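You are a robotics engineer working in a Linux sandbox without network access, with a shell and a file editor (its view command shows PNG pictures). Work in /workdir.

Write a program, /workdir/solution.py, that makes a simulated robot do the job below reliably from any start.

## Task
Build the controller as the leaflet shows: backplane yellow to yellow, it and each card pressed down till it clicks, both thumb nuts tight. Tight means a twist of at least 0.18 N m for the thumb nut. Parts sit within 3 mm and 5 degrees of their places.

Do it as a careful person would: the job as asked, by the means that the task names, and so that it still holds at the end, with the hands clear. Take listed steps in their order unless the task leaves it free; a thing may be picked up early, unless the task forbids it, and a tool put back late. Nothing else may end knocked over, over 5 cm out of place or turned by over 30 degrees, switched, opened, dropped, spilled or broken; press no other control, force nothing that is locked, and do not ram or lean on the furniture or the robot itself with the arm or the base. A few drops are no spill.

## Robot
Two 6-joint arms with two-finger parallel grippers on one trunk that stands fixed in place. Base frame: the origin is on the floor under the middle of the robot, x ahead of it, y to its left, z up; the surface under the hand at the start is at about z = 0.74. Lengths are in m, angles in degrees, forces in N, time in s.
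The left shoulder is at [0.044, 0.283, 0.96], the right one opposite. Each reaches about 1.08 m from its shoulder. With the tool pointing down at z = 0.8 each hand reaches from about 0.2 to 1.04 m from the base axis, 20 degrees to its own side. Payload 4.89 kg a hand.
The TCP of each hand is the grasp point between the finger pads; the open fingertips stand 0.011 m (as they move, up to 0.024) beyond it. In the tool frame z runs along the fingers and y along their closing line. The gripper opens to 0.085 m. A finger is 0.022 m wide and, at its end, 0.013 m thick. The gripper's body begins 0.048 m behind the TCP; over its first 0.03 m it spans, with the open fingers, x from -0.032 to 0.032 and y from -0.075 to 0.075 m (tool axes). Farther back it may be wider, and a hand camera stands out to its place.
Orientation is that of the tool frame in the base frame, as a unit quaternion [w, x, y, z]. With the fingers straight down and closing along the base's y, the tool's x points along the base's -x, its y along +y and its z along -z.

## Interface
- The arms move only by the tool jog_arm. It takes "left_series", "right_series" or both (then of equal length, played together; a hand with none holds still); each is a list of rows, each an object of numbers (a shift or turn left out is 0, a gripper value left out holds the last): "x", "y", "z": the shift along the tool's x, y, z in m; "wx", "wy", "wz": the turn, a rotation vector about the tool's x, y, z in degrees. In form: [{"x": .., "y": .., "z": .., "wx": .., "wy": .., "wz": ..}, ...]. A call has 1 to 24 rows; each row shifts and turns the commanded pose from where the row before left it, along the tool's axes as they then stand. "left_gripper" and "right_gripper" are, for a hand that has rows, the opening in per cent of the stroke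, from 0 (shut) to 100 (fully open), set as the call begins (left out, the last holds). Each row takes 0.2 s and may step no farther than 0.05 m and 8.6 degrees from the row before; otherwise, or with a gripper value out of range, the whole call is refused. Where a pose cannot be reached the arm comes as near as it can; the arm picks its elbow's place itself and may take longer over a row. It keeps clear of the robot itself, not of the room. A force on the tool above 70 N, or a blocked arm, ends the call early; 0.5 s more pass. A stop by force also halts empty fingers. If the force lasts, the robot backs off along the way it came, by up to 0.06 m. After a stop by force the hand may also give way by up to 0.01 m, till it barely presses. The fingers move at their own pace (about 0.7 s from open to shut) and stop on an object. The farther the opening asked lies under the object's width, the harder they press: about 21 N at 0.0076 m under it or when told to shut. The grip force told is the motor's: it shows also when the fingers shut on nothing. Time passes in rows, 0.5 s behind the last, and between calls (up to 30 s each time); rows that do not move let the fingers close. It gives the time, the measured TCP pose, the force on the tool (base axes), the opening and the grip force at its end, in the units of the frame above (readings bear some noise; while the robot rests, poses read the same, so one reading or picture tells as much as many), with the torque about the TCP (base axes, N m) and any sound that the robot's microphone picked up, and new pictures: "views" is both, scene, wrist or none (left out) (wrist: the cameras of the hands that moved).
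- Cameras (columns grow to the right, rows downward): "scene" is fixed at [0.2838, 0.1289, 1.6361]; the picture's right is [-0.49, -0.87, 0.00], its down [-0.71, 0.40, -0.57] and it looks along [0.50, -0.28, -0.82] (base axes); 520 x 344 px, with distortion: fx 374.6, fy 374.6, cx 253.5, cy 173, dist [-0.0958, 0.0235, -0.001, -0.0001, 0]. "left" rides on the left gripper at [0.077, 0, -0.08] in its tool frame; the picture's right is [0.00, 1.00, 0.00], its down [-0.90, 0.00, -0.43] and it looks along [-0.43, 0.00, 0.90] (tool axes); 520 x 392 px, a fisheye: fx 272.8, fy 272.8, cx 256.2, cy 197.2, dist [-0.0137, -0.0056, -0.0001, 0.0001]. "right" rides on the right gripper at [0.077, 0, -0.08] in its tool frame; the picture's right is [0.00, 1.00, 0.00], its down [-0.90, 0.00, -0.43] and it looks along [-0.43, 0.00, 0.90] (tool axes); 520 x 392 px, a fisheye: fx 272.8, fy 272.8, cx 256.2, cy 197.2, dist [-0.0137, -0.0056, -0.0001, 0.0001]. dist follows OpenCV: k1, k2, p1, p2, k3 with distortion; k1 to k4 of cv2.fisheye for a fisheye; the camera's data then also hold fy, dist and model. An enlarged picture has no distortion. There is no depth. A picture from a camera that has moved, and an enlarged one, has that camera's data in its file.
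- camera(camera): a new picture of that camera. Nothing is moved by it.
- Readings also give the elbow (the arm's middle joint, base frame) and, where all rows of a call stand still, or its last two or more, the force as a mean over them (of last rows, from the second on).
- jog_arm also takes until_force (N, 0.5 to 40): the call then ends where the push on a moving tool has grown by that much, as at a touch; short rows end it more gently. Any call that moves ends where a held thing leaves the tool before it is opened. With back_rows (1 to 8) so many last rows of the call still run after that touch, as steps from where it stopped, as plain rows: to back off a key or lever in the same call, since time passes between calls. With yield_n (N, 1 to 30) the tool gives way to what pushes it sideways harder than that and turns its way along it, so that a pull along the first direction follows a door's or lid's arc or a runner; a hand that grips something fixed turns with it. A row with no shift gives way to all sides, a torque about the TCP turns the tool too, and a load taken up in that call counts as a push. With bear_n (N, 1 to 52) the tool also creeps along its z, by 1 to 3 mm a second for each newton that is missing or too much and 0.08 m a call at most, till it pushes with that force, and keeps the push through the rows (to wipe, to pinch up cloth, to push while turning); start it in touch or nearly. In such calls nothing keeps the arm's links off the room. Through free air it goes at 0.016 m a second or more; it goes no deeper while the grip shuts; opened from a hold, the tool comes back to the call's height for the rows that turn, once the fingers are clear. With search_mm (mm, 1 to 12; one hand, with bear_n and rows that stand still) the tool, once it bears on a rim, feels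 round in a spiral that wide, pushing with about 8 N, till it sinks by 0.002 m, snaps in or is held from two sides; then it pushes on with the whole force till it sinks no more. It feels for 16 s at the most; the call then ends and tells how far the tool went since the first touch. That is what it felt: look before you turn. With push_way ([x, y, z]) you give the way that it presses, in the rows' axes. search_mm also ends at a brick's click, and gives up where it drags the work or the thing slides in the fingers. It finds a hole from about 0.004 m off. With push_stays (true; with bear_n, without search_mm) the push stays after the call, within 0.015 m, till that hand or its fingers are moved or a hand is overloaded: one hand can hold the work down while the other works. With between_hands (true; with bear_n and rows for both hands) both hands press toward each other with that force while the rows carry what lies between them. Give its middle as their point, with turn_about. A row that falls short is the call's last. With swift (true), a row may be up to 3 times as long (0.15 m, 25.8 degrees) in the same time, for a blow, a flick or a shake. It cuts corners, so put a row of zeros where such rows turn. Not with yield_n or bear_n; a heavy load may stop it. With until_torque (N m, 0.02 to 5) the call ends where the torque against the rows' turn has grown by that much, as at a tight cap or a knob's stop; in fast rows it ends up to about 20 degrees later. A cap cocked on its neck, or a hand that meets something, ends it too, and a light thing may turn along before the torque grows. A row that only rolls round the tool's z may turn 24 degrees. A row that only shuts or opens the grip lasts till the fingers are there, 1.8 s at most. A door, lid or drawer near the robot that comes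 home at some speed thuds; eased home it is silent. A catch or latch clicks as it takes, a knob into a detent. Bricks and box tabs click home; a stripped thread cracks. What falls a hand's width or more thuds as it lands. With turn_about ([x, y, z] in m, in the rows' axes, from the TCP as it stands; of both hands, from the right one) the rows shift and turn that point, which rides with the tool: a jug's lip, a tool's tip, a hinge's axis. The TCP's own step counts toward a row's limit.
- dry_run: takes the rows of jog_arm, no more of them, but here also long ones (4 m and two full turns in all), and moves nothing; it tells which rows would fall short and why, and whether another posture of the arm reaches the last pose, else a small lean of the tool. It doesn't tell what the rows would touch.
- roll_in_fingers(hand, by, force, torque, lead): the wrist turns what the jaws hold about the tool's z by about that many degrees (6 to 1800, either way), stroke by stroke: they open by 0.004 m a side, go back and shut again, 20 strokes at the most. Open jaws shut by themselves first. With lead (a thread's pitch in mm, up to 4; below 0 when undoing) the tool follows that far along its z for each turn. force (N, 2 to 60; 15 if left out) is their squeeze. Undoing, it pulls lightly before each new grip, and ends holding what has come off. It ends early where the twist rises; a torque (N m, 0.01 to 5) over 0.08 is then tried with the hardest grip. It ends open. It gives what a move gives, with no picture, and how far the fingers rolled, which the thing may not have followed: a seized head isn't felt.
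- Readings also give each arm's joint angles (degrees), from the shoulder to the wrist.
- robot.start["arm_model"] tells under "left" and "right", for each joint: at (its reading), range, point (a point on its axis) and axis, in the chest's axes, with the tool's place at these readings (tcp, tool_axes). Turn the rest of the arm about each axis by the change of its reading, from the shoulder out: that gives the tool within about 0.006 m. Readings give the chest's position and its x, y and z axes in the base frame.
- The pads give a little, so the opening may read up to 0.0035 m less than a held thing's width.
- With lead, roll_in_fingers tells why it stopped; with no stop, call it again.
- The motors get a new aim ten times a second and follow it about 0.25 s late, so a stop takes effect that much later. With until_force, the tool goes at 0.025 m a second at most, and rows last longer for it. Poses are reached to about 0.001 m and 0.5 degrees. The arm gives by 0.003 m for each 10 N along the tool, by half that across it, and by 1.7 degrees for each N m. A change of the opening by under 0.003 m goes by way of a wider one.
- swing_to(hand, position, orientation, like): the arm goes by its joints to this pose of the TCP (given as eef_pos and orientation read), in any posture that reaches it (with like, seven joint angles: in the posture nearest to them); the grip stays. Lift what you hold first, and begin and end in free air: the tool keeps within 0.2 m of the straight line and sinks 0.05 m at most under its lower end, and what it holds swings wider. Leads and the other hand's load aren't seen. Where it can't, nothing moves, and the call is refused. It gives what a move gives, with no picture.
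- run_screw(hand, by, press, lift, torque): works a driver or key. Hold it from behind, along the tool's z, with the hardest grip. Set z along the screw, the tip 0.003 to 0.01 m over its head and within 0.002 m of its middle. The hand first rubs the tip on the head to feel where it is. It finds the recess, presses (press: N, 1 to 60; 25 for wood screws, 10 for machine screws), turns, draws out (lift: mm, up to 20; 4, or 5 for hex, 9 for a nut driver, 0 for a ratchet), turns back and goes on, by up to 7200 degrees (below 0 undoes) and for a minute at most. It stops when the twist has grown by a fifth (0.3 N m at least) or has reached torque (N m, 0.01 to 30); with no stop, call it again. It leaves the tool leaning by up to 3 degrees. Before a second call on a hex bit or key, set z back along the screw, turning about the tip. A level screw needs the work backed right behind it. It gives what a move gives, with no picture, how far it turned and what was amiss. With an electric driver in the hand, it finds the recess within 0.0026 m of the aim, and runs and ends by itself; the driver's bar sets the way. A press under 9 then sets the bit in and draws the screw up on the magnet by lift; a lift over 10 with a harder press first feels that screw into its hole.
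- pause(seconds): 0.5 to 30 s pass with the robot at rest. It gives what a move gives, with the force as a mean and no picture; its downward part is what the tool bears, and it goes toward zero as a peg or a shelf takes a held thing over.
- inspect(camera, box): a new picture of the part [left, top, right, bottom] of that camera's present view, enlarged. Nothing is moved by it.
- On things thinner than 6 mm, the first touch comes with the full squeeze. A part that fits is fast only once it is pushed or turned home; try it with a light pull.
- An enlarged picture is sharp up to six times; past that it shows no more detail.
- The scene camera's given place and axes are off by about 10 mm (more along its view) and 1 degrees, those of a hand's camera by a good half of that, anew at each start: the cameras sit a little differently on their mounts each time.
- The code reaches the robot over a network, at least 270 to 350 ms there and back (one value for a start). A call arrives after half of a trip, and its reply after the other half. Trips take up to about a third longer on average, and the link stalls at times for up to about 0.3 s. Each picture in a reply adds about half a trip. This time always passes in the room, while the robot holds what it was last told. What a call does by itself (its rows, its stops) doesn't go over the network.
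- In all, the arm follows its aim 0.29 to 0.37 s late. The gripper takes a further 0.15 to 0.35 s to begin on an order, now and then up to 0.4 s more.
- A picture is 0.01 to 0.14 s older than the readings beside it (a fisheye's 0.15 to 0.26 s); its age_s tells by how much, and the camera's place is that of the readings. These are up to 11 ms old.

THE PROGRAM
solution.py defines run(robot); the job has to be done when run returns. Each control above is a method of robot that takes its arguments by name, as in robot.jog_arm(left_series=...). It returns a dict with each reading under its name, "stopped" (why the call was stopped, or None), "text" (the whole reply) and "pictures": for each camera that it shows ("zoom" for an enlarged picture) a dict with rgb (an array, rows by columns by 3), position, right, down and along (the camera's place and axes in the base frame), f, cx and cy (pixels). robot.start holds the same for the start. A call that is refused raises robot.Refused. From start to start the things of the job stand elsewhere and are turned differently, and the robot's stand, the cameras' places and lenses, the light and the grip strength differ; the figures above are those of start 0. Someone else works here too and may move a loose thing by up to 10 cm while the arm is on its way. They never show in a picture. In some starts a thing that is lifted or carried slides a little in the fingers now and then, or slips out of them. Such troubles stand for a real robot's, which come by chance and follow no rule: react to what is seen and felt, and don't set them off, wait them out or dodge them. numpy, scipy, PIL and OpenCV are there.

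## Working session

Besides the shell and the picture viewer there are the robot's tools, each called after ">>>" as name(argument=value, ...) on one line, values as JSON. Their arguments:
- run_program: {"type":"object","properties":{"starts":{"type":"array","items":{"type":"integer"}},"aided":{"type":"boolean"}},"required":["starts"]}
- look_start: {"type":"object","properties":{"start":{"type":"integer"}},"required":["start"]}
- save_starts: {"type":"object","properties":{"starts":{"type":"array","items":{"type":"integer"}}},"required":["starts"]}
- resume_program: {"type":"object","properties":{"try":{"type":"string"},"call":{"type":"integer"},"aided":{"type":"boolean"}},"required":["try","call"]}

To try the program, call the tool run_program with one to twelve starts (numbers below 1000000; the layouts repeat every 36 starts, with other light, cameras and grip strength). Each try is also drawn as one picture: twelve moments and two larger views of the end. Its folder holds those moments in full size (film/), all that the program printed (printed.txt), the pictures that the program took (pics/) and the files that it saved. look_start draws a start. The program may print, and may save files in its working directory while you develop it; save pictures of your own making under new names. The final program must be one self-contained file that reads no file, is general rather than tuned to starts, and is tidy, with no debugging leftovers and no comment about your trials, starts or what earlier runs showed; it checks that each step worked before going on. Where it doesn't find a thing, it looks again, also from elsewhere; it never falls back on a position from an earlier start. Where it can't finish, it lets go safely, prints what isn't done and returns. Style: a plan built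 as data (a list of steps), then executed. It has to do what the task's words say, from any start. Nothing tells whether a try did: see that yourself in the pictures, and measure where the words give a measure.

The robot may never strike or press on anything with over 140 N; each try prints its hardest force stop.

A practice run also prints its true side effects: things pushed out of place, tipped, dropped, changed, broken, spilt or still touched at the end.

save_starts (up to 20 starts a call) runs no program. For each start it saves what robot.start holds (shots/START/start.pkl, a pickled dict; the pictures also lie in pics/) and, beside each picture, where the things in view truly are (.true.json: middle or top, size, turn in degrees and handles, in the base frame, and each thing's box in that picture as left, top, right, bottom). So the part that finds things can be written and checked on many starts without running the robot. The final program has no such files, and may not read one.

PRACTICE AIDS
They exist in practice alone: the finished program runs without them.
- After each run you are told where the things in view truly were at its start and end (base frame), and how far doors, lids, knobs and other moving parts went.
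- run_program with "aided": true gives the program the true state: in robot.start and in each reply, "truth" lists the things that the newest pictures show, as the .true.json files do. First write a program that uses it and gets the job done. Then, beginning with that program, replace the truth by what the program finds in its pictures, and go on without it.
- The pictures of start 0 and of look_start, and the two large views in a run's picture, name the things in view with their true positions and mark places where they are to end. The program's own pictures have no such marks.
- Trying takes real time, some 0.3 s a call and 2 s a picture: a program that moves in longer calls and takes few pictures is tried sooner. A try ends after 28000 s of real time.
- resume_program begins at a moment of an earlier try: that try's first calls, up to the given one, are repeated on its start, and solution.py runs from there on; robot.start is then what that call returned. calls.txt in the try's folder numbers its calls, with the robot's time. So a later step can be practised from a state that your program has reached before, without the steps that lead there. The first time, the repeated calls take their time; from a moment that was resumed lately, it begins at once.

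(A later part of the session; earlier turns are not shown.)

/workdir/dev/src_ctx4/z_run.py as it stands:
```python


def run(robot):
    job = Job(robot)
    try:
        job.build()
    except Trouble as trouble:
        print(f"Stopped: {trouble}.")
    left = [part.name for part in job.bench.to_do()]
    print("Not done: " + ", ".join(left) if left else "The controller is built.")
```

```bash
cd /workdir && cat src/z_run.py src/f_plan.py src/d_fitting2.py
```

```text
def run(robot):
    job = Job(robot)
    try:
        job.build()
    except (Stuck, Trouble) as reason:
        print(f"Stopped: {reason}.")
    job.withdraw()
    left = [part.name for part in job.bench.parts if part not in job.fast]
    left += [f"{job.open_latches} latch(es) not heard to click"] * bool(job.open_latches)
    print("Not done: " + ", ".join(left) if left else "The controller is built.")


# ---------------------------------------------------------------- the plan

UPRIGHT, UPSIDE_DOWN = (np.eye(4),), (turn(x=180),)
ON_A_FACE, ON_AN_EDGE = (turn(y=90), turn(y=-90)), (turn(x=90), turn(x=-90))
ALONG_X, ALONG_Y, ALL_ROUND = (90, -90), (0, 180), range(0, 360, 20)


@dataclass(frozen=True, eq=False)
class Grip:
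    """An arm, and its tool's pose in the frame of the thing that it holds."""
    side: str
    hold: object
    grasp: np.ndarray
    effort: float


class Hold:
    """Grips from above on a thing that lies in one of some attitudes, with the fingertips down to one of the points.

    The tool is turned by one of the yaws, leans about its closing line by up to lean and across it by one of the cants.
    The openings are the thing's width, that of the fingers as they come and that as they go.
    Rise is the lift that frees the thing.
    """

    def __init__(self, points, yaws, lean, openings, rise=95, attitudes=UPRIGHT, cants=(0,), seats=True, effort=0,
                 clear_of=None):
        (self.width, self.opening, self.release), self.rise, self.seats = openings, rise, seats
        tools = [self.standing(pose(yaw=yaw) @ DOWN @ turn(x=cant) @ turn(y=angle))
                 for yaw, cant, angle in itertools.product(yaws, cants, range(-lean, lean + 1, 5))]
        grasps = np.array([inv(attitude) @ pose(*apply(attitude, point)) @ tool
                           for attitude, point, tool in itertools.product(attitudes, points, tools)])
        if clear_of:
            hand = np.r_[finger_boxes(self.width + 3, self.opening), hand_boxes(self.opening)]
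            grasps = grasps[clearance(hand, grasps, [Thing("", clear_of, np.eye(4))]) > 0.8]
        self.grips = [Grip(side, self, grasp, effort) for side in SIDES for grasp in grasps]

    def standing(self, rotation):
        """The tool so turned, with its pads over the origin and its fingertips down to it."""
        T = rotation @ pose(z=9 - fingertip(self.width))
        return raised(T, -min(apply(T, corners(b))[:, 2].min() for b in finger_boxes(self.width, self.opening)))


@dataclass(frozen=True)
class Step:
    """A part and its seat in the cage."""
    name: str
    shape: Shape
    x: float
    z: float
    entry: float            # the height over the seat at which it begins to slide in
    finish: str             # "click", "rest" or "screw"
    holds: tuple            # for the part as it is laid out
    spare_holds: tuple      # for the part once it has fallen
    top: tuple              # where it is pressed down
    drop: float = 0         # the height over the seat at which it is let go, if it slides in guides
    spins: tuple = (0,)     # the yaws that leave it as it was

    @property
    def attitudes(self):
        return ON_A_FACE if self.drop else UPRIGHT


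def plate_holds(shape):
    """Holds for a card or a cassette that has fallen: on its handle, across its rim, or from its top to its foot."""
    (_, _, low), (half, end, top) = shape.boxes[0]
    (_, _, foot), (thin, side, shoulder) = shape.boxes[1]
    ends, faces, rim, lip, height = (np.minimum(STROKE, size + np.array([0.4, *room])) for size, room in (
        (2 * end, (14, 9)), (2 * half, (14, 5)), (2 * thin, (14, 12)), (top - low, (8, 8)), (shoulder - foot, (12, 9))))
    spare = functools.partial(Hold, clear_of=shape)
    holds = [spare([(0, 0, top - 10)], ALONG_Y, 45, ends, effort=5),
             spare(spots([0], [-14, 0, 14], top - 10), ALONG_X, 60, faces, effort=5)]
    for way, flat, edge in zip((1, -1), ON_A_FACE, ON_AN_EDGE):
        holds += [spare([(way * (half - depth), 0, z) for depth in (1, 4) for z in (top - 5, top - 1.5, top + 1.5)],
                        ALONG_Y, 60, ends, attitudes=[flat]),
                  spare([(0, way * (end - 14), top - 5)], ALONG_X, 40, faces, attitudes=[edge], effort=10)]
    spare = functools.partial(spare, seats=False, effort=25)
    for way, flat, edge in zip((1, -1), ON_A_FACE, ON_AN_EDGE):
        holds += [spare([(0, way * (side - 12), z) for z in (foot + 10, low - 30, low - 14)], ALONG_X, 50, rim,
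                        attitudes=[edge]),
                  spare(spots([way * 0.5, way * 3], [2 - side, side - 13], (foot + shoulder) / 2), ALONG_X, 50, height,
                        attitudes=[flat])]
        if half > thin:
            holds += [spare(spots([-way * (thin + 1)], [-12, 12], (low + top) / 2), ALONG_X, 50, lip, attitudes=[flat])]
    return (*holds, spare(spots([0], [8 - side, side - 8], shoulder - 12), ALONG_X, 40, rim),
            spare(spots([0], [-25, 0, 25], 13), ALONG_X, 50, rim, attitudes=UPSIDE_DOWN))


def card_step(colour, slot):
    return Step(f"{colour} card", CARDS[colour], slot, 14.5, 38, "click", (BY_CARD_HANDLE,), plate_holds(CARDS[colour]),
                (0, 0, 86.6), drop=13)


BY_CONNECTORS = Hold([(0, -2, 2.8)], ALONG_X, 25, (38.3, 43, 43))
BY_ONE_CONNECTOR = Hold(spots(range(-70, 71, 28), [-6], 3.5), ALONG_Y, 50, (65.3, 80, 75), seats=False)
BY_CARD_HANDLE = Hold([(0, 0, 75)], ALONG_X, 40, (12.2, 21, 16))
BY_FAN_HANDLE = Hold([(0, 0, 82)], ALONG_X, 35, (11.9, 26, 16))
BY_FILTER_HANDLE = Hold([(0, 0, 80.5)], ALONG_X, 35, (7.9, 24, 12))
BY_BAR = tuple(Hold([(-x * way, 0, 1)], [90 - 90 * way], 30, (18.2, 30, 28), 25, effort=0.4 * x)
               for x in (28, 50) for way in (1, -1))
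BY_FAR_BAR = Hold(spots([-50, 0, 50], [0], 0.8), ALONG_Y, 20, (18.2, 26, 26), 25, cants=(8, -8, 11, -11), seats=False, effort=30)
BY_FALLEN_BAR = (Hold(spots(range(-70, 71, 35), [0], 1.5), ALONG_Y, 45, (18.2, 32, 28), seats=False, effort=25),
                 *(Hold(spots([-40, 0, 40], [-6 * way], 4.85), ALONG_Y, 20, (10.1, 26, 26), attitudes=[lying], seats=False)
                   for way, lying in zip((1, -1), ON_AN_EDGE)))
BY_NUT = (Hold([(0, 0, 1.5)], ALL_ROUND, 0, (26.6, 42, 40), 25),
          Hold([(0, 0, 1.5)], ALL_ROUND, 50, (26.6, 42, 40), 25, seats=False),
          Hold([(0, 0, 1.5)], ALL_ROUND, 50, (26.6, 35, 35), 25, cants=(8, -8), seats=False, effort=20))
BY_FALLEN_NUT = (Hold([(0, 0, 6)], ALL_ROUND, 60, (26.6, 38, 34), seats=False, effort=10),
                 Hold([(0, 0, 12.8)], ALL_ROUND, 60, (26.6, 42, 34), attitudes=UPSIDE_DOWN, seats=False),
                 *(Hold([apply(turn(x=-tilt), (0, 0, -depth)) + (0, 0, 9.3) for depth in (4, 8)], ALONG_X, 60, (26.6, 38, 34),
                        attitudes=[turn(x=tilt)], seats=False, effort=10) for tilt in range(30, 180, 30)))
RAKE_GAP = 5
BEHIND_BAR = {way: Hold([(0, -(20 + RAKE_GAP) * way, 1.5)], ALONG_X, 45, (STROKE,) * 3, 25) for way in (1, -1)}
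BY_RAIL = [Hold(spots([x], [-52.2, 52.2], 44), ALONG_Y, 25, (11.6, 28, 28), 25, effort=abs(x))
           for x in (-14, 14, 42, FAN_SLOT, FILTER_SLOT)]

PLAN = [
    Step("backplane", BACKPLANE, -28, 11, 4, "click", (BY_CONNECTORS,), (BY_ONE_CONNECTOR,), (14, -6, 11.2)),
    *map(card_step, ("red", "blue", "white", "green", "green", "yellow"), CARD_SLOTS),
    Step("air filter", FILTER, FILTER_SLOT, 8, 51, "rest", (BY_FILTER_HANDLE,), plate_holds(FILTER), (0, 0, 93.4), drop=29),
    Step("fan cassette", FAN, FAN_SLOT, 8, 51, "rest", (BY_FAN_HANDLE,), plate_holds(FAN), (0, 0, 93.4), drop=18),
    Step("retaining bar", BAR, 0, 102, 16, "rest", (*BY_BAR, BY_FAR_BAR), BY_FALLEN_BAR, (0, 0, 9.7), spins=ALONG_Y),
    *(Step("thumb nut", NUT, x, 118, 0, "screw", BY_NUT, BY_FALLEN_NUT, None, spins=ALL_ROUND) for x in (-STUD, STUD)),
]


# ---------------------------------------------------------------- searching the space around a spot

BINS = 12
LINES = np.array([pose(yaw=137.508 * k)[:3, :3] @ (np.sqrt(1 - z * z), 0, z) for k, z in enumerate(np.linspace(0, 1, 110))])


def edge_maps(view, size):
    """For each direction in the picture, how much nearer each pixel is to such an edge than those around it."""
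    square = ((cv2.Sobel(view.tones, -1, 1, 0) + 1j * cv2.Sobel(view.tones, -1, 0, 1)) ** 2).mean(2)
    plain, maps = ramp(np.abs(square) ** 0.5, 10, 35), []
    for angle in np.arange(BINS) * 2 * np.pi / BINS:
        along = (plain * ramp(-np.cos(np.angle(square) - angle), 0.55, 0.9)).astype(np.float32)
        near = cv2.GaussianBlur(cv2.dilate(along, disc(size)), (0, 0), size / 4)
        maps.append(near - 0.7 * cv2.GaussianBlur(near, (0, 0), 2.5 * size))
    return np.array(maps)


class Space:
    """A grid of points over the table, with what the views show at each that the known things don't account for."""

    def __init__(self, views, things, spot, spacing):
        steps = np.arange(-40, 40) * spacing
        z, x, y = np.meshgrid(TABLE + np.arange(0, 80 + 30 * spacing, spacing), spot[0] + steps, spot[1] + steps, indexing="ij")
        self.views, self.spacing, self.strides = views, spacing, np.array([80, 1, 80 * 80])
        self.points = np.stack([x, y, z], -1).reshape(-1, 3)
        self.depth = np.full(len(self.points), np.inf)
        for thing in things:
            local = apply(inv(thing.place), self.points)
            near = np.flatnonzero(((local > thing.shape.bounds[0] - 4) & (local < thing.shape.bounds[1] + 4)).all(1))
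            for low, high in thing.shape.boxes:
                self.depth[near] = np.minimum(self.depth[near], np.maximum(low - local[near], local[near] - high).max(1))
        self.pixels, self.slopes, seen = [], [], []
        for view in views:
            local = apply(inv(view.camera), self.points)
            pixels = view.project(local)
            coarse = local.reshape(z.shape + (3,))[::2, ::2, ::2]
            shown = view.shows(coarse.reshape(-1, 3), things)[1].reshape(coarse.shape[:3])
            seen.append(shown.repeat(2, 0).repeat(2, 1).repeat(2, 2)[:len(z)].ravel() & view.within(pixels))
            columns, rows = np.rint(np.where(seen[-1][:, None], pixels, 0)).astype(np.int32).T
            self.pixels.append(rows * view.rgb.shape[1] + columns)
            self.slopes.append(np.array([(view.project(local + axis) - pixels) @ (1, 1j)
                                         for axis in view.camera[:3, :3]], np.complex64))
        self.weights = (seen / np.maximum(np.sum(seen, 0), 2.5)).astype(np.float32)

    def volume(self, values):
        """The views' values averaged, as bytes. What lies in a known thing counts against, what lies on it counts nothing."""
        mean = (self.weights * values).sum(0)
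        mean = np.where(self.depth < -1.5, -1, np.where(self.depth < 2, np.minimum(mean, 0), mean))
        return np.rint(100 + 100 * mean).astype(np.uint16)

    def edges(self):
        """A volume for the edges along each of the LINES."""
        maps = [edge_maps(view, self.spacing * np.median(np.abs(slopes).max(0))).reshape(BINS, -1)
                for view, slopes in zip(self.views, self.slopes)]
        return [self.volume([edge[np.rint(np.angle(line @ slopes) * (BINS / np.pi)).astype(int) % BINS, pixels]
                             for edge, slopes, pixels in zip(maps, self.slopes, self.pixels)])
                for line in LINES.astype(np.float32)]

    def colour(self, colour):
        return self.volume([1.3 * cv2.blur(view.likeness(colour), (5, 5)).ravel()[pixels] - 0.3
                            for view, pixels in zip(self.views, self.pixels)])


def attitudes(shape, spacing):
    """Rotations that move the shape's corners by about two spacings each. Half turns about its z are left out."""
    half = np.ptp(shape.bounds, axis=0) / 2
    step, roll_step = np.degrees(2 * spacing / half.max()), min(45, np.degrees(2 * spacing / np.sort(half)[1]))
    angles = [(yaw, pitch, roll) for pitch in np.linspace(-90, 90, round(180 / step) | 1)
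              for yaw in np.arange(0, 180, step / max(np.cos(np.radians(pitch)), 0.05))
              for roll in np.linspace(0, 360, 4 * round(90 / roll_step), endpoint=False)]
    return Rotation.from_euler("ZYX", angles, degrees=True).as_matrix() @ pose(yaw=90 * (half[1] > half[0]))[:3, :3]


def search_space(views, shape, things, spot, count=30):
    """Likely poses of a shape that lies anyhow near the spot, the best first."""
    space = Space(views, things, spot, 2.0 if shape is NUT else 4.0)
    pieces = shape.pieces[np.linspace(0, len(shape.pieces) - 1, 50).astype(int)]
    runs, (colour, coloured) = pieces[:, 1] - pieces[:, 0], next(iter(shape.colours.items()))
    points = np.r_[pieces.mean(1), coloured[::max(1, len(coloured) // 9)]] - shape.middle
    edges, tint, found = space.edges(), space.colour(colour), []
    for R in attitudes(shape, space.spacing):
        shifts = np.rint(points @ R.T / space.spacing).astype(int) @ space.strides
        first, last = -shifts.min(), len(tint) - shifts.max()
        if first >= last:
            continue
        total = np.zeros(last - first, np.uint16)
        volumes = [edges[k] for k in np.abs(runs @ R.T @ LINES.T).argmax(1)]
        for shift, volume in itertools.zip_longest(shifts, volumes, fillvalue=tint):
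            total += volume[first + shift:last + shift]
        best = total.argmax()
        T = np.eye(4)
        T[:3] = np.c_[R, space.points[first + best] - R @ shape.middle]
        found.append((float(total[best]), T))
    scores, poses = map(np.array, zip(*found))
    outlines, chosen = shape.pieces[::10, 0] @ poses[:, :3, :3].transpose(0, 2, 1) + poses[:, None, :3, 3], []
    for _ in range(count):
        best = scores.argmax()
        chosen.append(poses[best])
        scores[lengths(outlines - outlines[best]).max(1) < 4.5 * space.spacing] = -np.inf
    return chosen


def turned(shape, T, **angles):
    """The pose turned about the shape's middle."""
    return T @ pose(*shape.middle) @ turn(**angles) @ pose(*-shape.middle)


def lookalikes(shape, T):
    """Poses near this one, or turned over, in which the shape would look much the same."""
    ways = (T, turned(shape, T, x=180), turned(shape, T, y=180), T @ pose(yaw=180))[:2 if shape is NUT else 4]
    near = [T @ pose(x, y) for x, y in ((5, 0), (-5, 0), (0, 5), (0, -5))]
    return [way @ pose(z=z) for way in ways for z in (0, 5, -5)] + near


def distinct(found, shape):
    """The scored poses without those that have the shape's middle where an earlier one has it."""
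    middles = np.array([apply(T, shape.middle) for _, T in found])
    return [entry for k, entry in enumerate(found) if (lengths(middles[:k] - middles[k]) > 12).all()]


def likelihood(views, thing, things):
    """How well the thing's edges and colour agree with the views.

    It is less where little of the thing is in sight and where it would float or lie inside another thing.
    It is none in the place of another part.
    """
    middles = [apply(other.place, other.shape.middle) for other in things if other.step and other is not thing]
    if any(norm(middle - apply(thing.place, thing.shape.middle)) < 8 for middle in middles):
        return 0
    in_sight = sum(trace.count for trace in traces_of(views, [thing], things, 1)) / len(views) / len(thing.shape.pieces)
    agreement = support(views, thing, things) + 0.3 * ramp(colour_match(views, thing, things), 0.1, 0.5)
    over, beside = (clearance(thing.shape.boxes, thing.place, others)
                    for others in ([BENCH_TOP], [other for other in things if other is not thing]))
    amiss = max(0, -2 * over - 4, -beside - 7.5, min(over, beside) - 4)
    return agreement * ramp(in_sight, 0, 0.12) - min(0.04 * amiss, 0.4)


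def faces_front(views, card, things):
    """Whether the card's label and chips, which are rich in contrast, are on the face that its pose says."""
    votes = 0
    for view, way in itertools.product(views, (1, -1)):
        frame = view.frame_of(card)
        eye = inv(frame)[:3, 3] - card.shape.middle
        for depth, heights in ((5.8, np.arange(73, 85)), (0.9, np.arange(20, 56, 3))):
            points = [(way * depth, y, z) for y in range(-18, 19) for z in heights]
            pixels, seen = view.shows(apply(frame, points), things)
            if seen.mean() > 0.4 and way * eye[0] > 0.2 * norm(eye):
                light = sample(view.rgb, pixels[seen][:, None]).sum(2)
                votes += eye[0] / norm(eye) * np.clip(light.std() / light.mean() - 0.13, -0.1, 0.1)
    return votes >= 0
```

```bash
cd /workdir && cat src/g_bench.py src/g_planner.py
```

```text
# ---------------------------------------------------------------- the bench

ON_TABLE, ANYHOW = (5, 5, 0.05, 0.05, 0.05, 3), (6, 6, 6, 8, 8, 8)
WALL_SLOPE, WALL_STEPS = 1.87, (0, 12, 24, 38, 52, 72, 145)


def block(thing, margin=0):
    """A solid block around the thing."""
    return Thing(thing.name, Shape([thing.shape.bounds + [[-margin], [margin]]], spacing=400), thing.place)


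def footprint(shape, inset=0):
    (x0, y0, z0), (x1, y1, z1) = shape.bounds + [[inset], [-inset]]
    return np.array(spots(np.linspace(x0, x1, 7), np.linspace(y0, y1, 3), z0) + spots((x0, x1), (y0, y1), z1))


def grounded(shape, T):
    """The pose moved up or down till the shape touches the table."""
    return raised(T, TABLE - min(apply(T, corners(b))[:, 2].min() for b in shape.boxes))


class Bench:
    """What lies where."""

    def __init__(self):
        self.cage = Thing("cage", CAGE)
        self.parts = [Thing(step.name, step.shape, step=step) for step in PLAN]
        self.sought = [self.cage, Thing("card rack", LOADED_RACK), Thing("cassette stand", LOADED_STAND),
                       *(part for part in self.parts if part.shape in (BACKPLANE, BAR, NUT))]
        self.things, self.wall = [], []
        self.table = self.clutter = None

    def others(self, *things):
        return [other for other in self.things + self.wall if other not in things]

    def loose(self):
        return [thing for thing in self.things if thing.step and not thing.holder]

    def astray(self):
        """The parts that lie otherwise than they were laid out."""
        return [part for part in self.loose() if part.step.drop or not np.allclose(part.pose, on_table(part.pose))]

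    def to_do(self):
        return [part for part in self.parts if part.holder is not self.cage]

    def lose(self, part):
        part.hand_to(None)
        self.things.remove(part)

    def seats(self, part):
        return np.array([self.cage.pose @ pose(part.step.x, 0, part.step.z, spin) for spin in part.step.spins])

    def slots(self, part):
        """The holders and places of the free slots in which the part can stand."""
        slots = [(holder, holder.pose @ pose(x, 0, HOLDER_FLOOR, yaw)) for holder in self.things
                 for x in {RACK: RACK_SLOTS, STAND: STAND_SLOTS}.get(holder.shape, ()) for yaw in ALONG_Y]
        taken = [other.place[:3, 3] for other in self.others(part) if other.step]
        return [(holder, place) for holder, place in slots
                if part.step.drop and lengths(taken - place[:3, 3]).min() > 10]

    def homes(self, part):
        """The free slots, and the seat if it is the part's turn."""
        return self.slots(part) + [(self.cage, seat) for seat in self.seats(part) if part is self.to_do()[0]]

    def straighten(self, part):
        """Puts the part into the slot or seat, or upright on the table, where it very nearly stands so."""
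        points = corners(part.shape.bounds)
        for holder, place in self.homes(part) + [(None, on_table(part.place))]:
            error = offset(place, part.place)
            on_stud = holder and part.shape is NUT and norm(error[:2]) < 6 and -10 < error[2] < 3
            if on_stud or lengths(apply(place, points) - apply(part.place, points)).max() < 7:
                part.pose, part.holder = raised(place, error[2] if on_stud else 0), None
                return part.hand_to(holder)

    # ---- things as they were laid out

    def find(self, views, thing):
        """Searches the table for the thing. Tells whether it is there."""
        own = [part for part in self.things if part.holder is thing]
        others, before = self.others(thing, *own, *self.wall), thing.pose
        for score, thing.pose in search(views, thing.shape, others):
            if score > 0.6 and clearance(thing.shape.boxes, thing.pose, others) > -8:
                fit(views, {thing: ON_TABLE}, others + own + [thing], (7, 5, 4, 3, 2, 2))
                if recognised(views, thing, others + own + [thing]):
                    thing.pose = on_table(thing.pose)
                    return True
        thing.pose = before
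        return False

    def survey(self, views):
        """Looks for all that is still sought, and maps the table once all is found."""
        for thing in list(self.sought):
            if self.find(views, thing):
                self.sought.remove(thing)
                self.things.append(thing)
                if thing.shape is LOADED_RACK:
                    self.unpack(views, thing, RACK, RACK_SLOTS, list(CARDS.values()), (0, 180))
                elif thing.shape is LOADED_STAND:
                    self.unpack(views, thing, STAND, STAND_SLOTS, (FAN, FILTER), (0,))
        if not self.sought:
            self.map_table(views)

    def unpack(self, views, holder, empty, slots, kinds, spins):
        """Tells by their colours which parts stand in the holder's slots, and which way they face."""
        parts = [part for part in self.parts if part.shape in kinds]
        places, trials = [pose(slot, 0, HOLDER_FLOOR) for slot in slots], []
        for holder.pose in [holder.pose @ pose(yaw=spin) for spin in spins]:
            matches = np.array([[colour_match(views, replace(part, pose=place, holder=holder), self.things)
                                 for place in places] for part in parts])
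            rows, columns = linear_sum_assignment(matches, maximize=True)
            trials.append((matches[rows, columns].sum(), holder.pose, columns))
        _, holder.pose, columns = max(trials, key=lambda trial: trial[0])
        holder.shape = empty
        for part, column in zip(parts, columns):
            part.pose, part.holder = places[column], holder
        self.things += parts

    def bareness(self, views):
        """A map that is above 0 on bare table, below 0 on anything unknown and 0 where the views don't see."""
        blocks = [block(thing, 10) for thing in self.things]
        return bench_map(views, blocks, 0, lambda view, pixels: sample(view.likeness("bare"), pixels) - 0.4)

    def map_table(self, views):
        """Maps the table, and takes whatever stands behind it, such as the leaflet, for a sloping wall."""
        bare = self.bareness(views)
        self.clutter = cv2.dilate((bare < 0).astype(np.uint8), disc(5)) > 0
        foreign = cv2.morphologyEx((bare < 0).astype(np.uint8), cv2.MORPH_OPEN, np.ones((3, 3)))
        _, labels, stats, _ = cv2.connectedComponentsWithStats(foreign)
        foreign = (labels > 0) & (stats[labels, cv2.CC_STAT_AREA] > 250)
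        labels = cv2.connectedComponents((~foreign).astype(np.uint8), connectivity=4)[1]
        begun = np.cumsum((bare > 0.3) | (heights(self.things) > 0), axis=0) > 0
        self.table = (labels == labels[cells(self.cage.pose[:3, 3])]) & begun
        within = cv2.erode(self.table.astype(np.uint8), np.ones((1, 21)))
        behind = foreign & (np.cumsum(within, axis=0) > 60)
        front = np.where(behind, BENCH[..., 0], 1400).min(0)
        usual = median_filter(front, 41)
        front, boxes = minimum_filter(np.clip(front, usual - 12, usual), 5) // 8 * 8, []
        for x, columns in itertools.groupby(zip(front, BENCH[0, :, 1]), lambda column: column[0]):
            ys = [y for _, y in columns]
            boxes += [box((x + back, x + 300), (ys[0] - CELL / 2, ys[-1] + CELL / 2), (0, WALL_SLOPE * further))
                      for back, further in zip(WALL_STEPS, WALL_STEPS[1:]) if x + back < BENCH[-1, 0, 0]]
        self.wall = [Thing("wall", Shape(boxes, spacing=400), pose(z=TABLE))] if boxes else []

    # ---- parts that have fallen

    def strays(self, views):
        """The middles of the largest patches on the table that were bare, and that no known thing accounts for."""
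        foreign = (self.bareness(views) < 0) & self.table & ~self.clutter
        foreign = cv2.morphologyEx(foreign.astype(np.uint8), cv2.MORPH_CLOSE, disc(7))
        _, _, stats, middles = cv2.connectedComponentsWithStats(cv2.morphologyEx(foreign, cv2.MORPH_OPEN, disc(3)))
        largest = np.argsort(-stats[1:, cv2.CC_STAT_AREA])[:3] + 1
        return [np.r_[BENCH[0, 0] + CELL * middles[k, ::-1], TABLE] for k in largest]

    def ranked(self, views, part, starts):
        """The poses to which the part fits from these, the likeliest first, each with its likelihood."""
        things, found = self.things + [part], []
        for part.pose in starts:
            fit(views, {part: ANYHOW}, things, (10, 8, 6, 4, 3, 2, 2))
            found.append((likelihood(views, part, things), part.pose))
        return sorted(found, key=lambda entry: -entry[0])

    def guesses(self, views, part, spot):
        """Where the part may lie near the spot."""
        homes = [place for _, place in self.homes(part) if norm((place[:3, 3] - spot)[:2]) < 80]
        found = self.ranked(views, part, homes + search_space(views, part.shape, self.things, spot))
        again = [start for _, place in distinct(found, part.shape)[:4] for start in lookalikes(part.shape, place)]
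        found = sorted(found + self.ranked(views, part, again), key=lambda entry: -entry[0])
        return [place for score, place in distinct(found, part.shape)[:3] if score > 0.5]

    def confirm(self, views, part, last):
        """Fits the part to close views of its guessed place. Tells whether it is there.

        A cassette looks the same from both sides, so it is taken to have turned the shorter way from its last pose.
        """
        score, part.pose = self.ranked(views, part, lookalikes(part.shape, part.pose))[0]
        if score < 0.75:
            return False
        if part.shape is BAR and tilt_of(part.pose) > 90:
            part.pose = turned(BAR, part.pose, x=180)
        if part.shape is NUT:
            part.pose = part.pose @ pose(yaw=-np.degrees(np.arctan2(*part.pose[2, :2])))
        if part.step.drop and not (faces_front(views, part, self.things) if part.shape in CARDS.values()
                                   else np.sum(part.pose[:3, :2] * last[:3, :2]) > 0):
            part.pose = part.pose @ pose(yaw=180)
        if abs(grounded(part.shape, part.pose) - part.pose).max() < 3:
            part.pose = grounded(part.shape, part.pose)
        self.things.append(part)
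        self.straighten(part)
        return True

    # ---- ways through the air

    def course(self, arm, target):
        """Poses that lead from over the tool to over the target. A load stays low, and off the table's edges."""
        load = [thing for thing in self.things if thing.holder is arm]
        hand = outline(np.r_[finger_boxes(0, arm.width), hand_boxes(STROKE)])
        points = dotted(np.concatenate([hand] + [apply(part.pose, outline(part.shape.boxes)) for part in load]), 20)
        relief = np.maximum(heights(self.others(*load, *self.wall), 12) + 12, TABLE + (22 if load else 140))
        way = np.array([arm.T] + between(arm.side, arm.T, target, 25 if load else 42))
        way[1:-1, 2, 3] = way[[0, -1], 2, 3].min()
        aside = np.outer(np.sin(np.linspace(0, np.pi, len(way))), np.cross((target - arm.T)[:3, 3], (0, 0, 1)))
        ways = {bulge: skimming(arm.side, placed(bulge * aside) @ way, points.reshape(-1, 3), relief,
                                heights(self.wall, 6), 15 if load else 30)
                for bulge in ((0, 0.2, -0.2, 0.4, -0.4) if load else (0,))}

        def risk(bulge):
            track = (ways[bulge] @ load[0].pose)[:, :3, 3]
            return np.mean(track[:, 2] + 2 * np.maximum(0, 130 - inland(self.table)[cells(track)])) + 40 * abs(bulge)

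        return ways[min(ways, key=risk) if load else 0]


# ---------------------------------------------------------------- choosing moves

@dataclass
class Move:
    """Takes a thing to a goal: to "install" it, "park" it in a slot, "lay" it down, "drag" it or "rake" it."""
    manner: str
    thing: Thing
    grip: Grip
    goal: np.ndarray = None


class Planner:
    """Chooses the arm, the grip and, where a part cannot go straight to its seat, the moves that come first."""

    def __init__(self, bench):
        self.bench, self.caution = bench, 0
        self.grip = None        # the one in use
        self.failed = []        # tool poses at which a grip has failed

    @contextlib.contextmanager
    def supposing(self, thing, place, without=()):
        before = thing.pose, self.bench.things
        thing.pose, self.bench.things = place, [other for other in self.bench.things if other not in without]
        try:
            yield
        finally:
            thing.pose, self.bench.things = before

    # ---- grips

    def efforts(self, grips, places, things, leaving=False):
        """How hard it is to take, or leave, a thing at each of the places with each of the grips."""
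        places, columns = np.array(places), [np.zeros((len(places), 0))]
        for (side, hold), group in itertools.groupby(grips, lambda grip: (grip.side, grip.hold)):
            T = places[:, None] @ np.array([grip.grasp for grip in group])
            margin = np.repeat(self.caution * (places[:, 2, 3] < TABLE + 3), T.shape[1])
            columns.append(hardship(side, T.reshape(-1, 4, 4), hold, hold.release if leaving else hold.opening,
                                    things, self.caution, margin).reshape(T.shape[:2]))
        return np.hstack(columns) + [grip.effort for grip in grips]

    def usable(self, holds, places, things, leaving=False):
        """The grips that serve at one of the places, each with its effort there."""
        grips = [grip for hold in holds for grip in hold.grips]
        efforts = self.efforts(grips, places, things, leaving).min(0)
        return [replace(grip, effort=effort) for grip, effort in zip(grips, efforts) if effort < np.inf]

    def takes(self, part, things=None):
        """The grips by which the part can be taken where it is. One that has failed counts as harder."""
        if isinstance(part.holder, Arm):
            return [replace(self.grip, grasp=inv(part.pose))]
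        holds = part.step.holds + (part.step.spare_holds if part in self.bench.astray() else ())
        return [replace(grip, effort=grip.effort + 40 * sum(norm(offset(T, part.place @ grip.grasp)) < 14 for T in self.failed))
                for grip in self.usable(holds, [part.place], things or self.bench.others(part))]

    def easiest(self, manner, thing, grips, goals, things, extra=0.0):
        """The easiest move with one of the grips to one of the goals, each of which may cost extra."""
        extra = np.broadcast_to(extra, len(goals))
        goals, extra = np.array(goals)[extra < np.inf], extra[extra < np.inf]
        if not (grips and len(goals)):
            return None
        drop = thing.step.drop if manner == "install" else HOLDER_DROP if manner == "park" else 0
        efforts = self.efforts(grips, raised(goals, drop), things, leaving=True) + extra[:, None]
        goal, grip = np.unravel_index(efforts.argmin(), efforts.shape)
        return Move(manner, thing, grips[grip], goals[goal]) if efforts.min() < np.inf else None

    def seating(self, part, holds, goals):
        """The grips that can put the part into one of these seats or slots."""
        return self.usable([hold for hold in holds if hold.seats], raised(np.array(goals), part.step.drop),
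                           self.bench.others(part), leaving=True)

    def later(self, part):
        """The things that will be around when the part's turn comes."""
        bench, earlier = self.bench, self.bench.parts[:self.bench.parts.index(part)]
        return bench.others(part, *earlier) + [Thing("cage", FULL_CAGE, bench.cage.pose)] if part.shape in (
            BAR, NUT) else bench.others(part)

    # ---- moves of a part

    def route(self, part, things=None):
        """The move that takes the part straight to its seat."""
        grips = [grip for grip in self.takes(part, things) if grip.hold.seats]
        return self.easiest("install", part, grips, self.bench.seats(part), self.bench.others(part))

    def parking(self, part):
        """The move that stands the part in a slot from which it can go straight to its seat."""
        places, things = [place for _, place in self.bench.slots(part)], self.bench.others(part)
        if not places:
            return None
        onward = self.efforts(self.seating(part, part.step.holds, self.bench.seats(part)), places, things)
        crowded = clearance(part.shape.boxes, np.array(places), [thing for thing in things if thing.step]) < 5
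        extra = onward.min(1, initial=np.inf) + 0.03 * lengths((places - part.place)[:, :3, 3])
        return self.easiest("park", part, [grip for grip in self.takes(part) if grip.hold.seats], places, things,
                            np.where(crowded, np.inf, extra))

    def free_places(self, part, things):
        """The poses in which the part can lie on the free table, the handiest first."""
        room, middles = inland(self.bench.table & (heights(things) == 0)), BENCH[::6, ::6].reshape(-1, 2)
        reach = np.min([lengths(middles - shoulder[:2]) for shoulder in SHOULDER.values()], 0)
        effort = lengths(middles - part.place[:2, 3]) + 4 * np.maximum(0, reach - 820)
        efforts, places = [], []
        for lying, yaw in itertools.product(part.step.attitudes, ALL_ROUND[::6 if part.shape is NUT else 1]):
            T = grounded(part.shape, pose(yaw=yaw) @ lying @ pose(*-part.shape.middle))
            free = room[cells(middles[:, None] + apply(T, footprint(part.shape))[:, :2])].min(1)
            fine = (free > 24) & (reach < 900)
            efforts.append((effort + 12 * np.maximum(0, 55 - free))[fine])
            places.append(placed(np.pad(middles[fine], ((0, 0), (0, 1)))) @ T)
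        return np.concatenate(places)[np.argsort(np.concatenate(efforts))]

    def staging(self, part, track=()):
        """The move that lays the part on a free spot from which it can go on, off the track that the cage is to take."""
        bench, things = self.bench, self.bench.others(part) + list(track)
        grips = easiest_few(self.takes(part), 24)
        with self.supposing(bench.cage, track[0].pose if track else bench.cage.pose):
            goals = [*bench.seats(part), *(place for _, place in bench.slots(part))]
            holds = part.step.spare_holds if part.step.drop else part.step.holds
            onward = [grip for grip in self.seating(part, holds, goals)
                      if tilt_of(np.array(part.step.attitudes) @ grip.grasp).max() > 117]
            later = self.later(part)
        places = self.free_places(part, things) if grips and onward else ()
        for first in range(0, min(len(places), 4000), 250):
            some = places[first:first + 250]
            extra = self.efforts(onward, some, later).min(1) + 0.03 * np.arange(len(some))
            move = self.easiest("lay", part, grips, some, things, extra)
            if move:
                return move
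        return None

    def spreading(self, part):
        """The move that sets a fallen part down in the open, as near as may be to the way in which it should lie."""
        things, shape = self.bench.others(part), part.shape
        ups = np.r_[LINES, -LINES]
        wrong = np.degrees(np.arccos(np.max([ups @ lying[2, :3] for lying in part.step.attitudes], 0).clip(-1, 1)))
        tilted = [grounded(shape, turn(*rotation_between(up, (0, 0, 1))) @ pose(*-shape.middle)) for up in ups]
        spots_free = [apply(place, shape.middle)[:2] for place in self.free_places(part, things)[:900:150]]
        goals = [pose(*spot, 0, yaw) @ T for spot in spots_free for yaw in range(0, 360, 45) for T in tilted]
        grips = sorted(self.takes(part), key=lambda grip: grip.effort)
        return self.easiest("lay", part, grips[::len(grips) // 24 + 1], goals, things,
                            np.tile(3 * wrong, len(goals) // len(ups)))

    def raking(self, part):
        """The move that pulls the bar across the table, with the open fingers behind it, to where it can be gripped.

        The hand may right itself on the way; the goal tells where the bar would be if it went along with the hand.
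        """
        things, onward = self.bench.others(part), [grip for hold in part.step.holds for grip in hold.grips]
        for way, hold in BEHIND_BAR.items() if part.shape is BAR else ():
            for grip in easiest_few(self.usable([hold], [part.pose], things), 1):
                pulls = np.array([(skew * far, way * far, 0) for far in range(20, 160, 12) for skew in (0, 0.2, -0.2, 0.4, -0.4)])
                pulls = pulls[clearance(BAR.boxes, part.pose @ placed(pulls * [[[0.5]], [[1]]]), things).min(0) > 6]
                extra = self.efforts(onward, part.pose @ placed(pulls), things).min(1) + 0.1 * lengths(pulls * (3, 1, 0))
                alike = [end for end in hold.grips if end.side == grip.side and end.grasp[:3, 1] @ grip.grasp[:3, 1] > 0]
                move = self.easiest("rake", part, alike, part.pose @ placed(pulls + (0, way * RAKE_GAP, 0)), things, extra)
                if move:
                    return Move("rake", part, grip, move.goal @ move.grip.grasp @ inv(grip.grasp))
        return None

    # ---- moves of the cage

    def accessible(self, part):
        """Whether a loose part can be got at, now or in its turn."""
        return part not in self.bench.things or self.takes(part) or self.takes(part, self.later(part)) or self.raking(part)

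    def reachable(self, part):
        """Whether the part can be got into its seat with the cage where it is."""
        if part.holder:
            return self.route(part)
        return self.seating(part, part.step.holds, self.bench.seats(part)) and self.accessible(part)

    def out_of_reach(self, likely=None):
        parts = sorted(self.bench.to_do(), key=lambda part: part is not likely)
        return next((part for part in parts if not self.reachable(part)), None)

    def dragging(self):
        """The next move toward a place of the cage that serves: its drag, or that of a part out of its way."""
        bench, cage, loose = self.bench, self.bench.cage, self.bench.loose()
        with self.supposing(cage, raised(cage.pose, -500)):
            if not all(map(self.accessible, loose)):
                return None
        fixed = [thing for thing in bench.others(cage, *loose) if thing.holder is not cage]
        solid, grips = block(cage), self.usable(BY_RAIL, [cage.pose], bench.others(cage))
        least, likely = min(8.0, clearance(solid.shape.boxes, cage.pose, fixed) - 1), None
        shifts = itertools.product(range(-160, 161, 20), range(-160, 161, 20), [0], [0], [0], (0, 25, -25, 50, -50))
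        shifts = sorted(shifts, key=lambda shift: norm(shift[:2]) + 4 * abs(shift[5]))[1:]
        for overhang, shift in itertools.product((-10, 25), np.array(shifts)) if grips else ():
            places = np.array([nudged(cage.pose, shift * share) for share in (1, 0.75, 0.5, 0.25, 0.1)])
            if (not bench.table[cells(apply(places[0], footprint(CAGE, overhang)))].all()
                    or clearance(solid.shape.boxes, places, fixed).min() < least):
                continue
            track = [replace(solid, pose=place) for place in places]
            blocking = [part for part in loose if clearance(part.shape.boxes, part.pose, track)
                        < min(18, clearance(part.shape.boxes, part.pose, [solid]) - 1)]
            with self.supposing(cage, places[0], without=blocking):
                likely = self.out_of_reach(likely)
            move = not likely and self.easiest("drag", cage, grips, places[:1], fixed)
            move = move and all(map(self.takes, blocking)) and (self.staging(blocking[0], track) if blocking else move)
            if move:
                return move
        return None

    # ---- what comes next

    def preparation(self):
        """The next move that has to be made before the cage is filled, if any. If it can, it leaves reach to spare."""
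        for self.caution in (4, 0):
            if self.out_of_reach():
                move = self.dragging()
            else:
                awkward = [part for part in self.bench.loose() if not self.route(part, self.later(part))]
                move = next(filter(None, (self.staging(part) or self.raking(part) for part in awkward)), None)
            if move or not self.out_of_reach():
                break
        self.caution = 0
        return move

    def rescue(self):
        """The move that sees to a part that is still held or has fallen, if one can be made yet."""
        bench = self.bench
        held = [part for part in bench.parts if isinstance(part.holder, Arm)]
        for part in held or bench.astray():
            direct = part is bench.to_do()[0] and not held and self.route(part)
            move = direct or self.parking(part) or self.staging(part) or self.spreading(part)
            if move:
                return move
        return None

    def next_move(self):
        """The next move for the first part of the plan that is not yet in the cage."""
        first = self.bench.to_do()[0]
        return (first is self.bench.parts[0] and self.preparation() or self.route(first) or self.parking(first)
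                or not first.holder and (self.staging(first) or self.raking(first)) or self.dragging())


def easiest_few(grips, count):
    limit = sorted(grip.effort for grip in grips)[:count][-1:]
    return [grip for grip in grips if grip.effort <= limit[0]]
```

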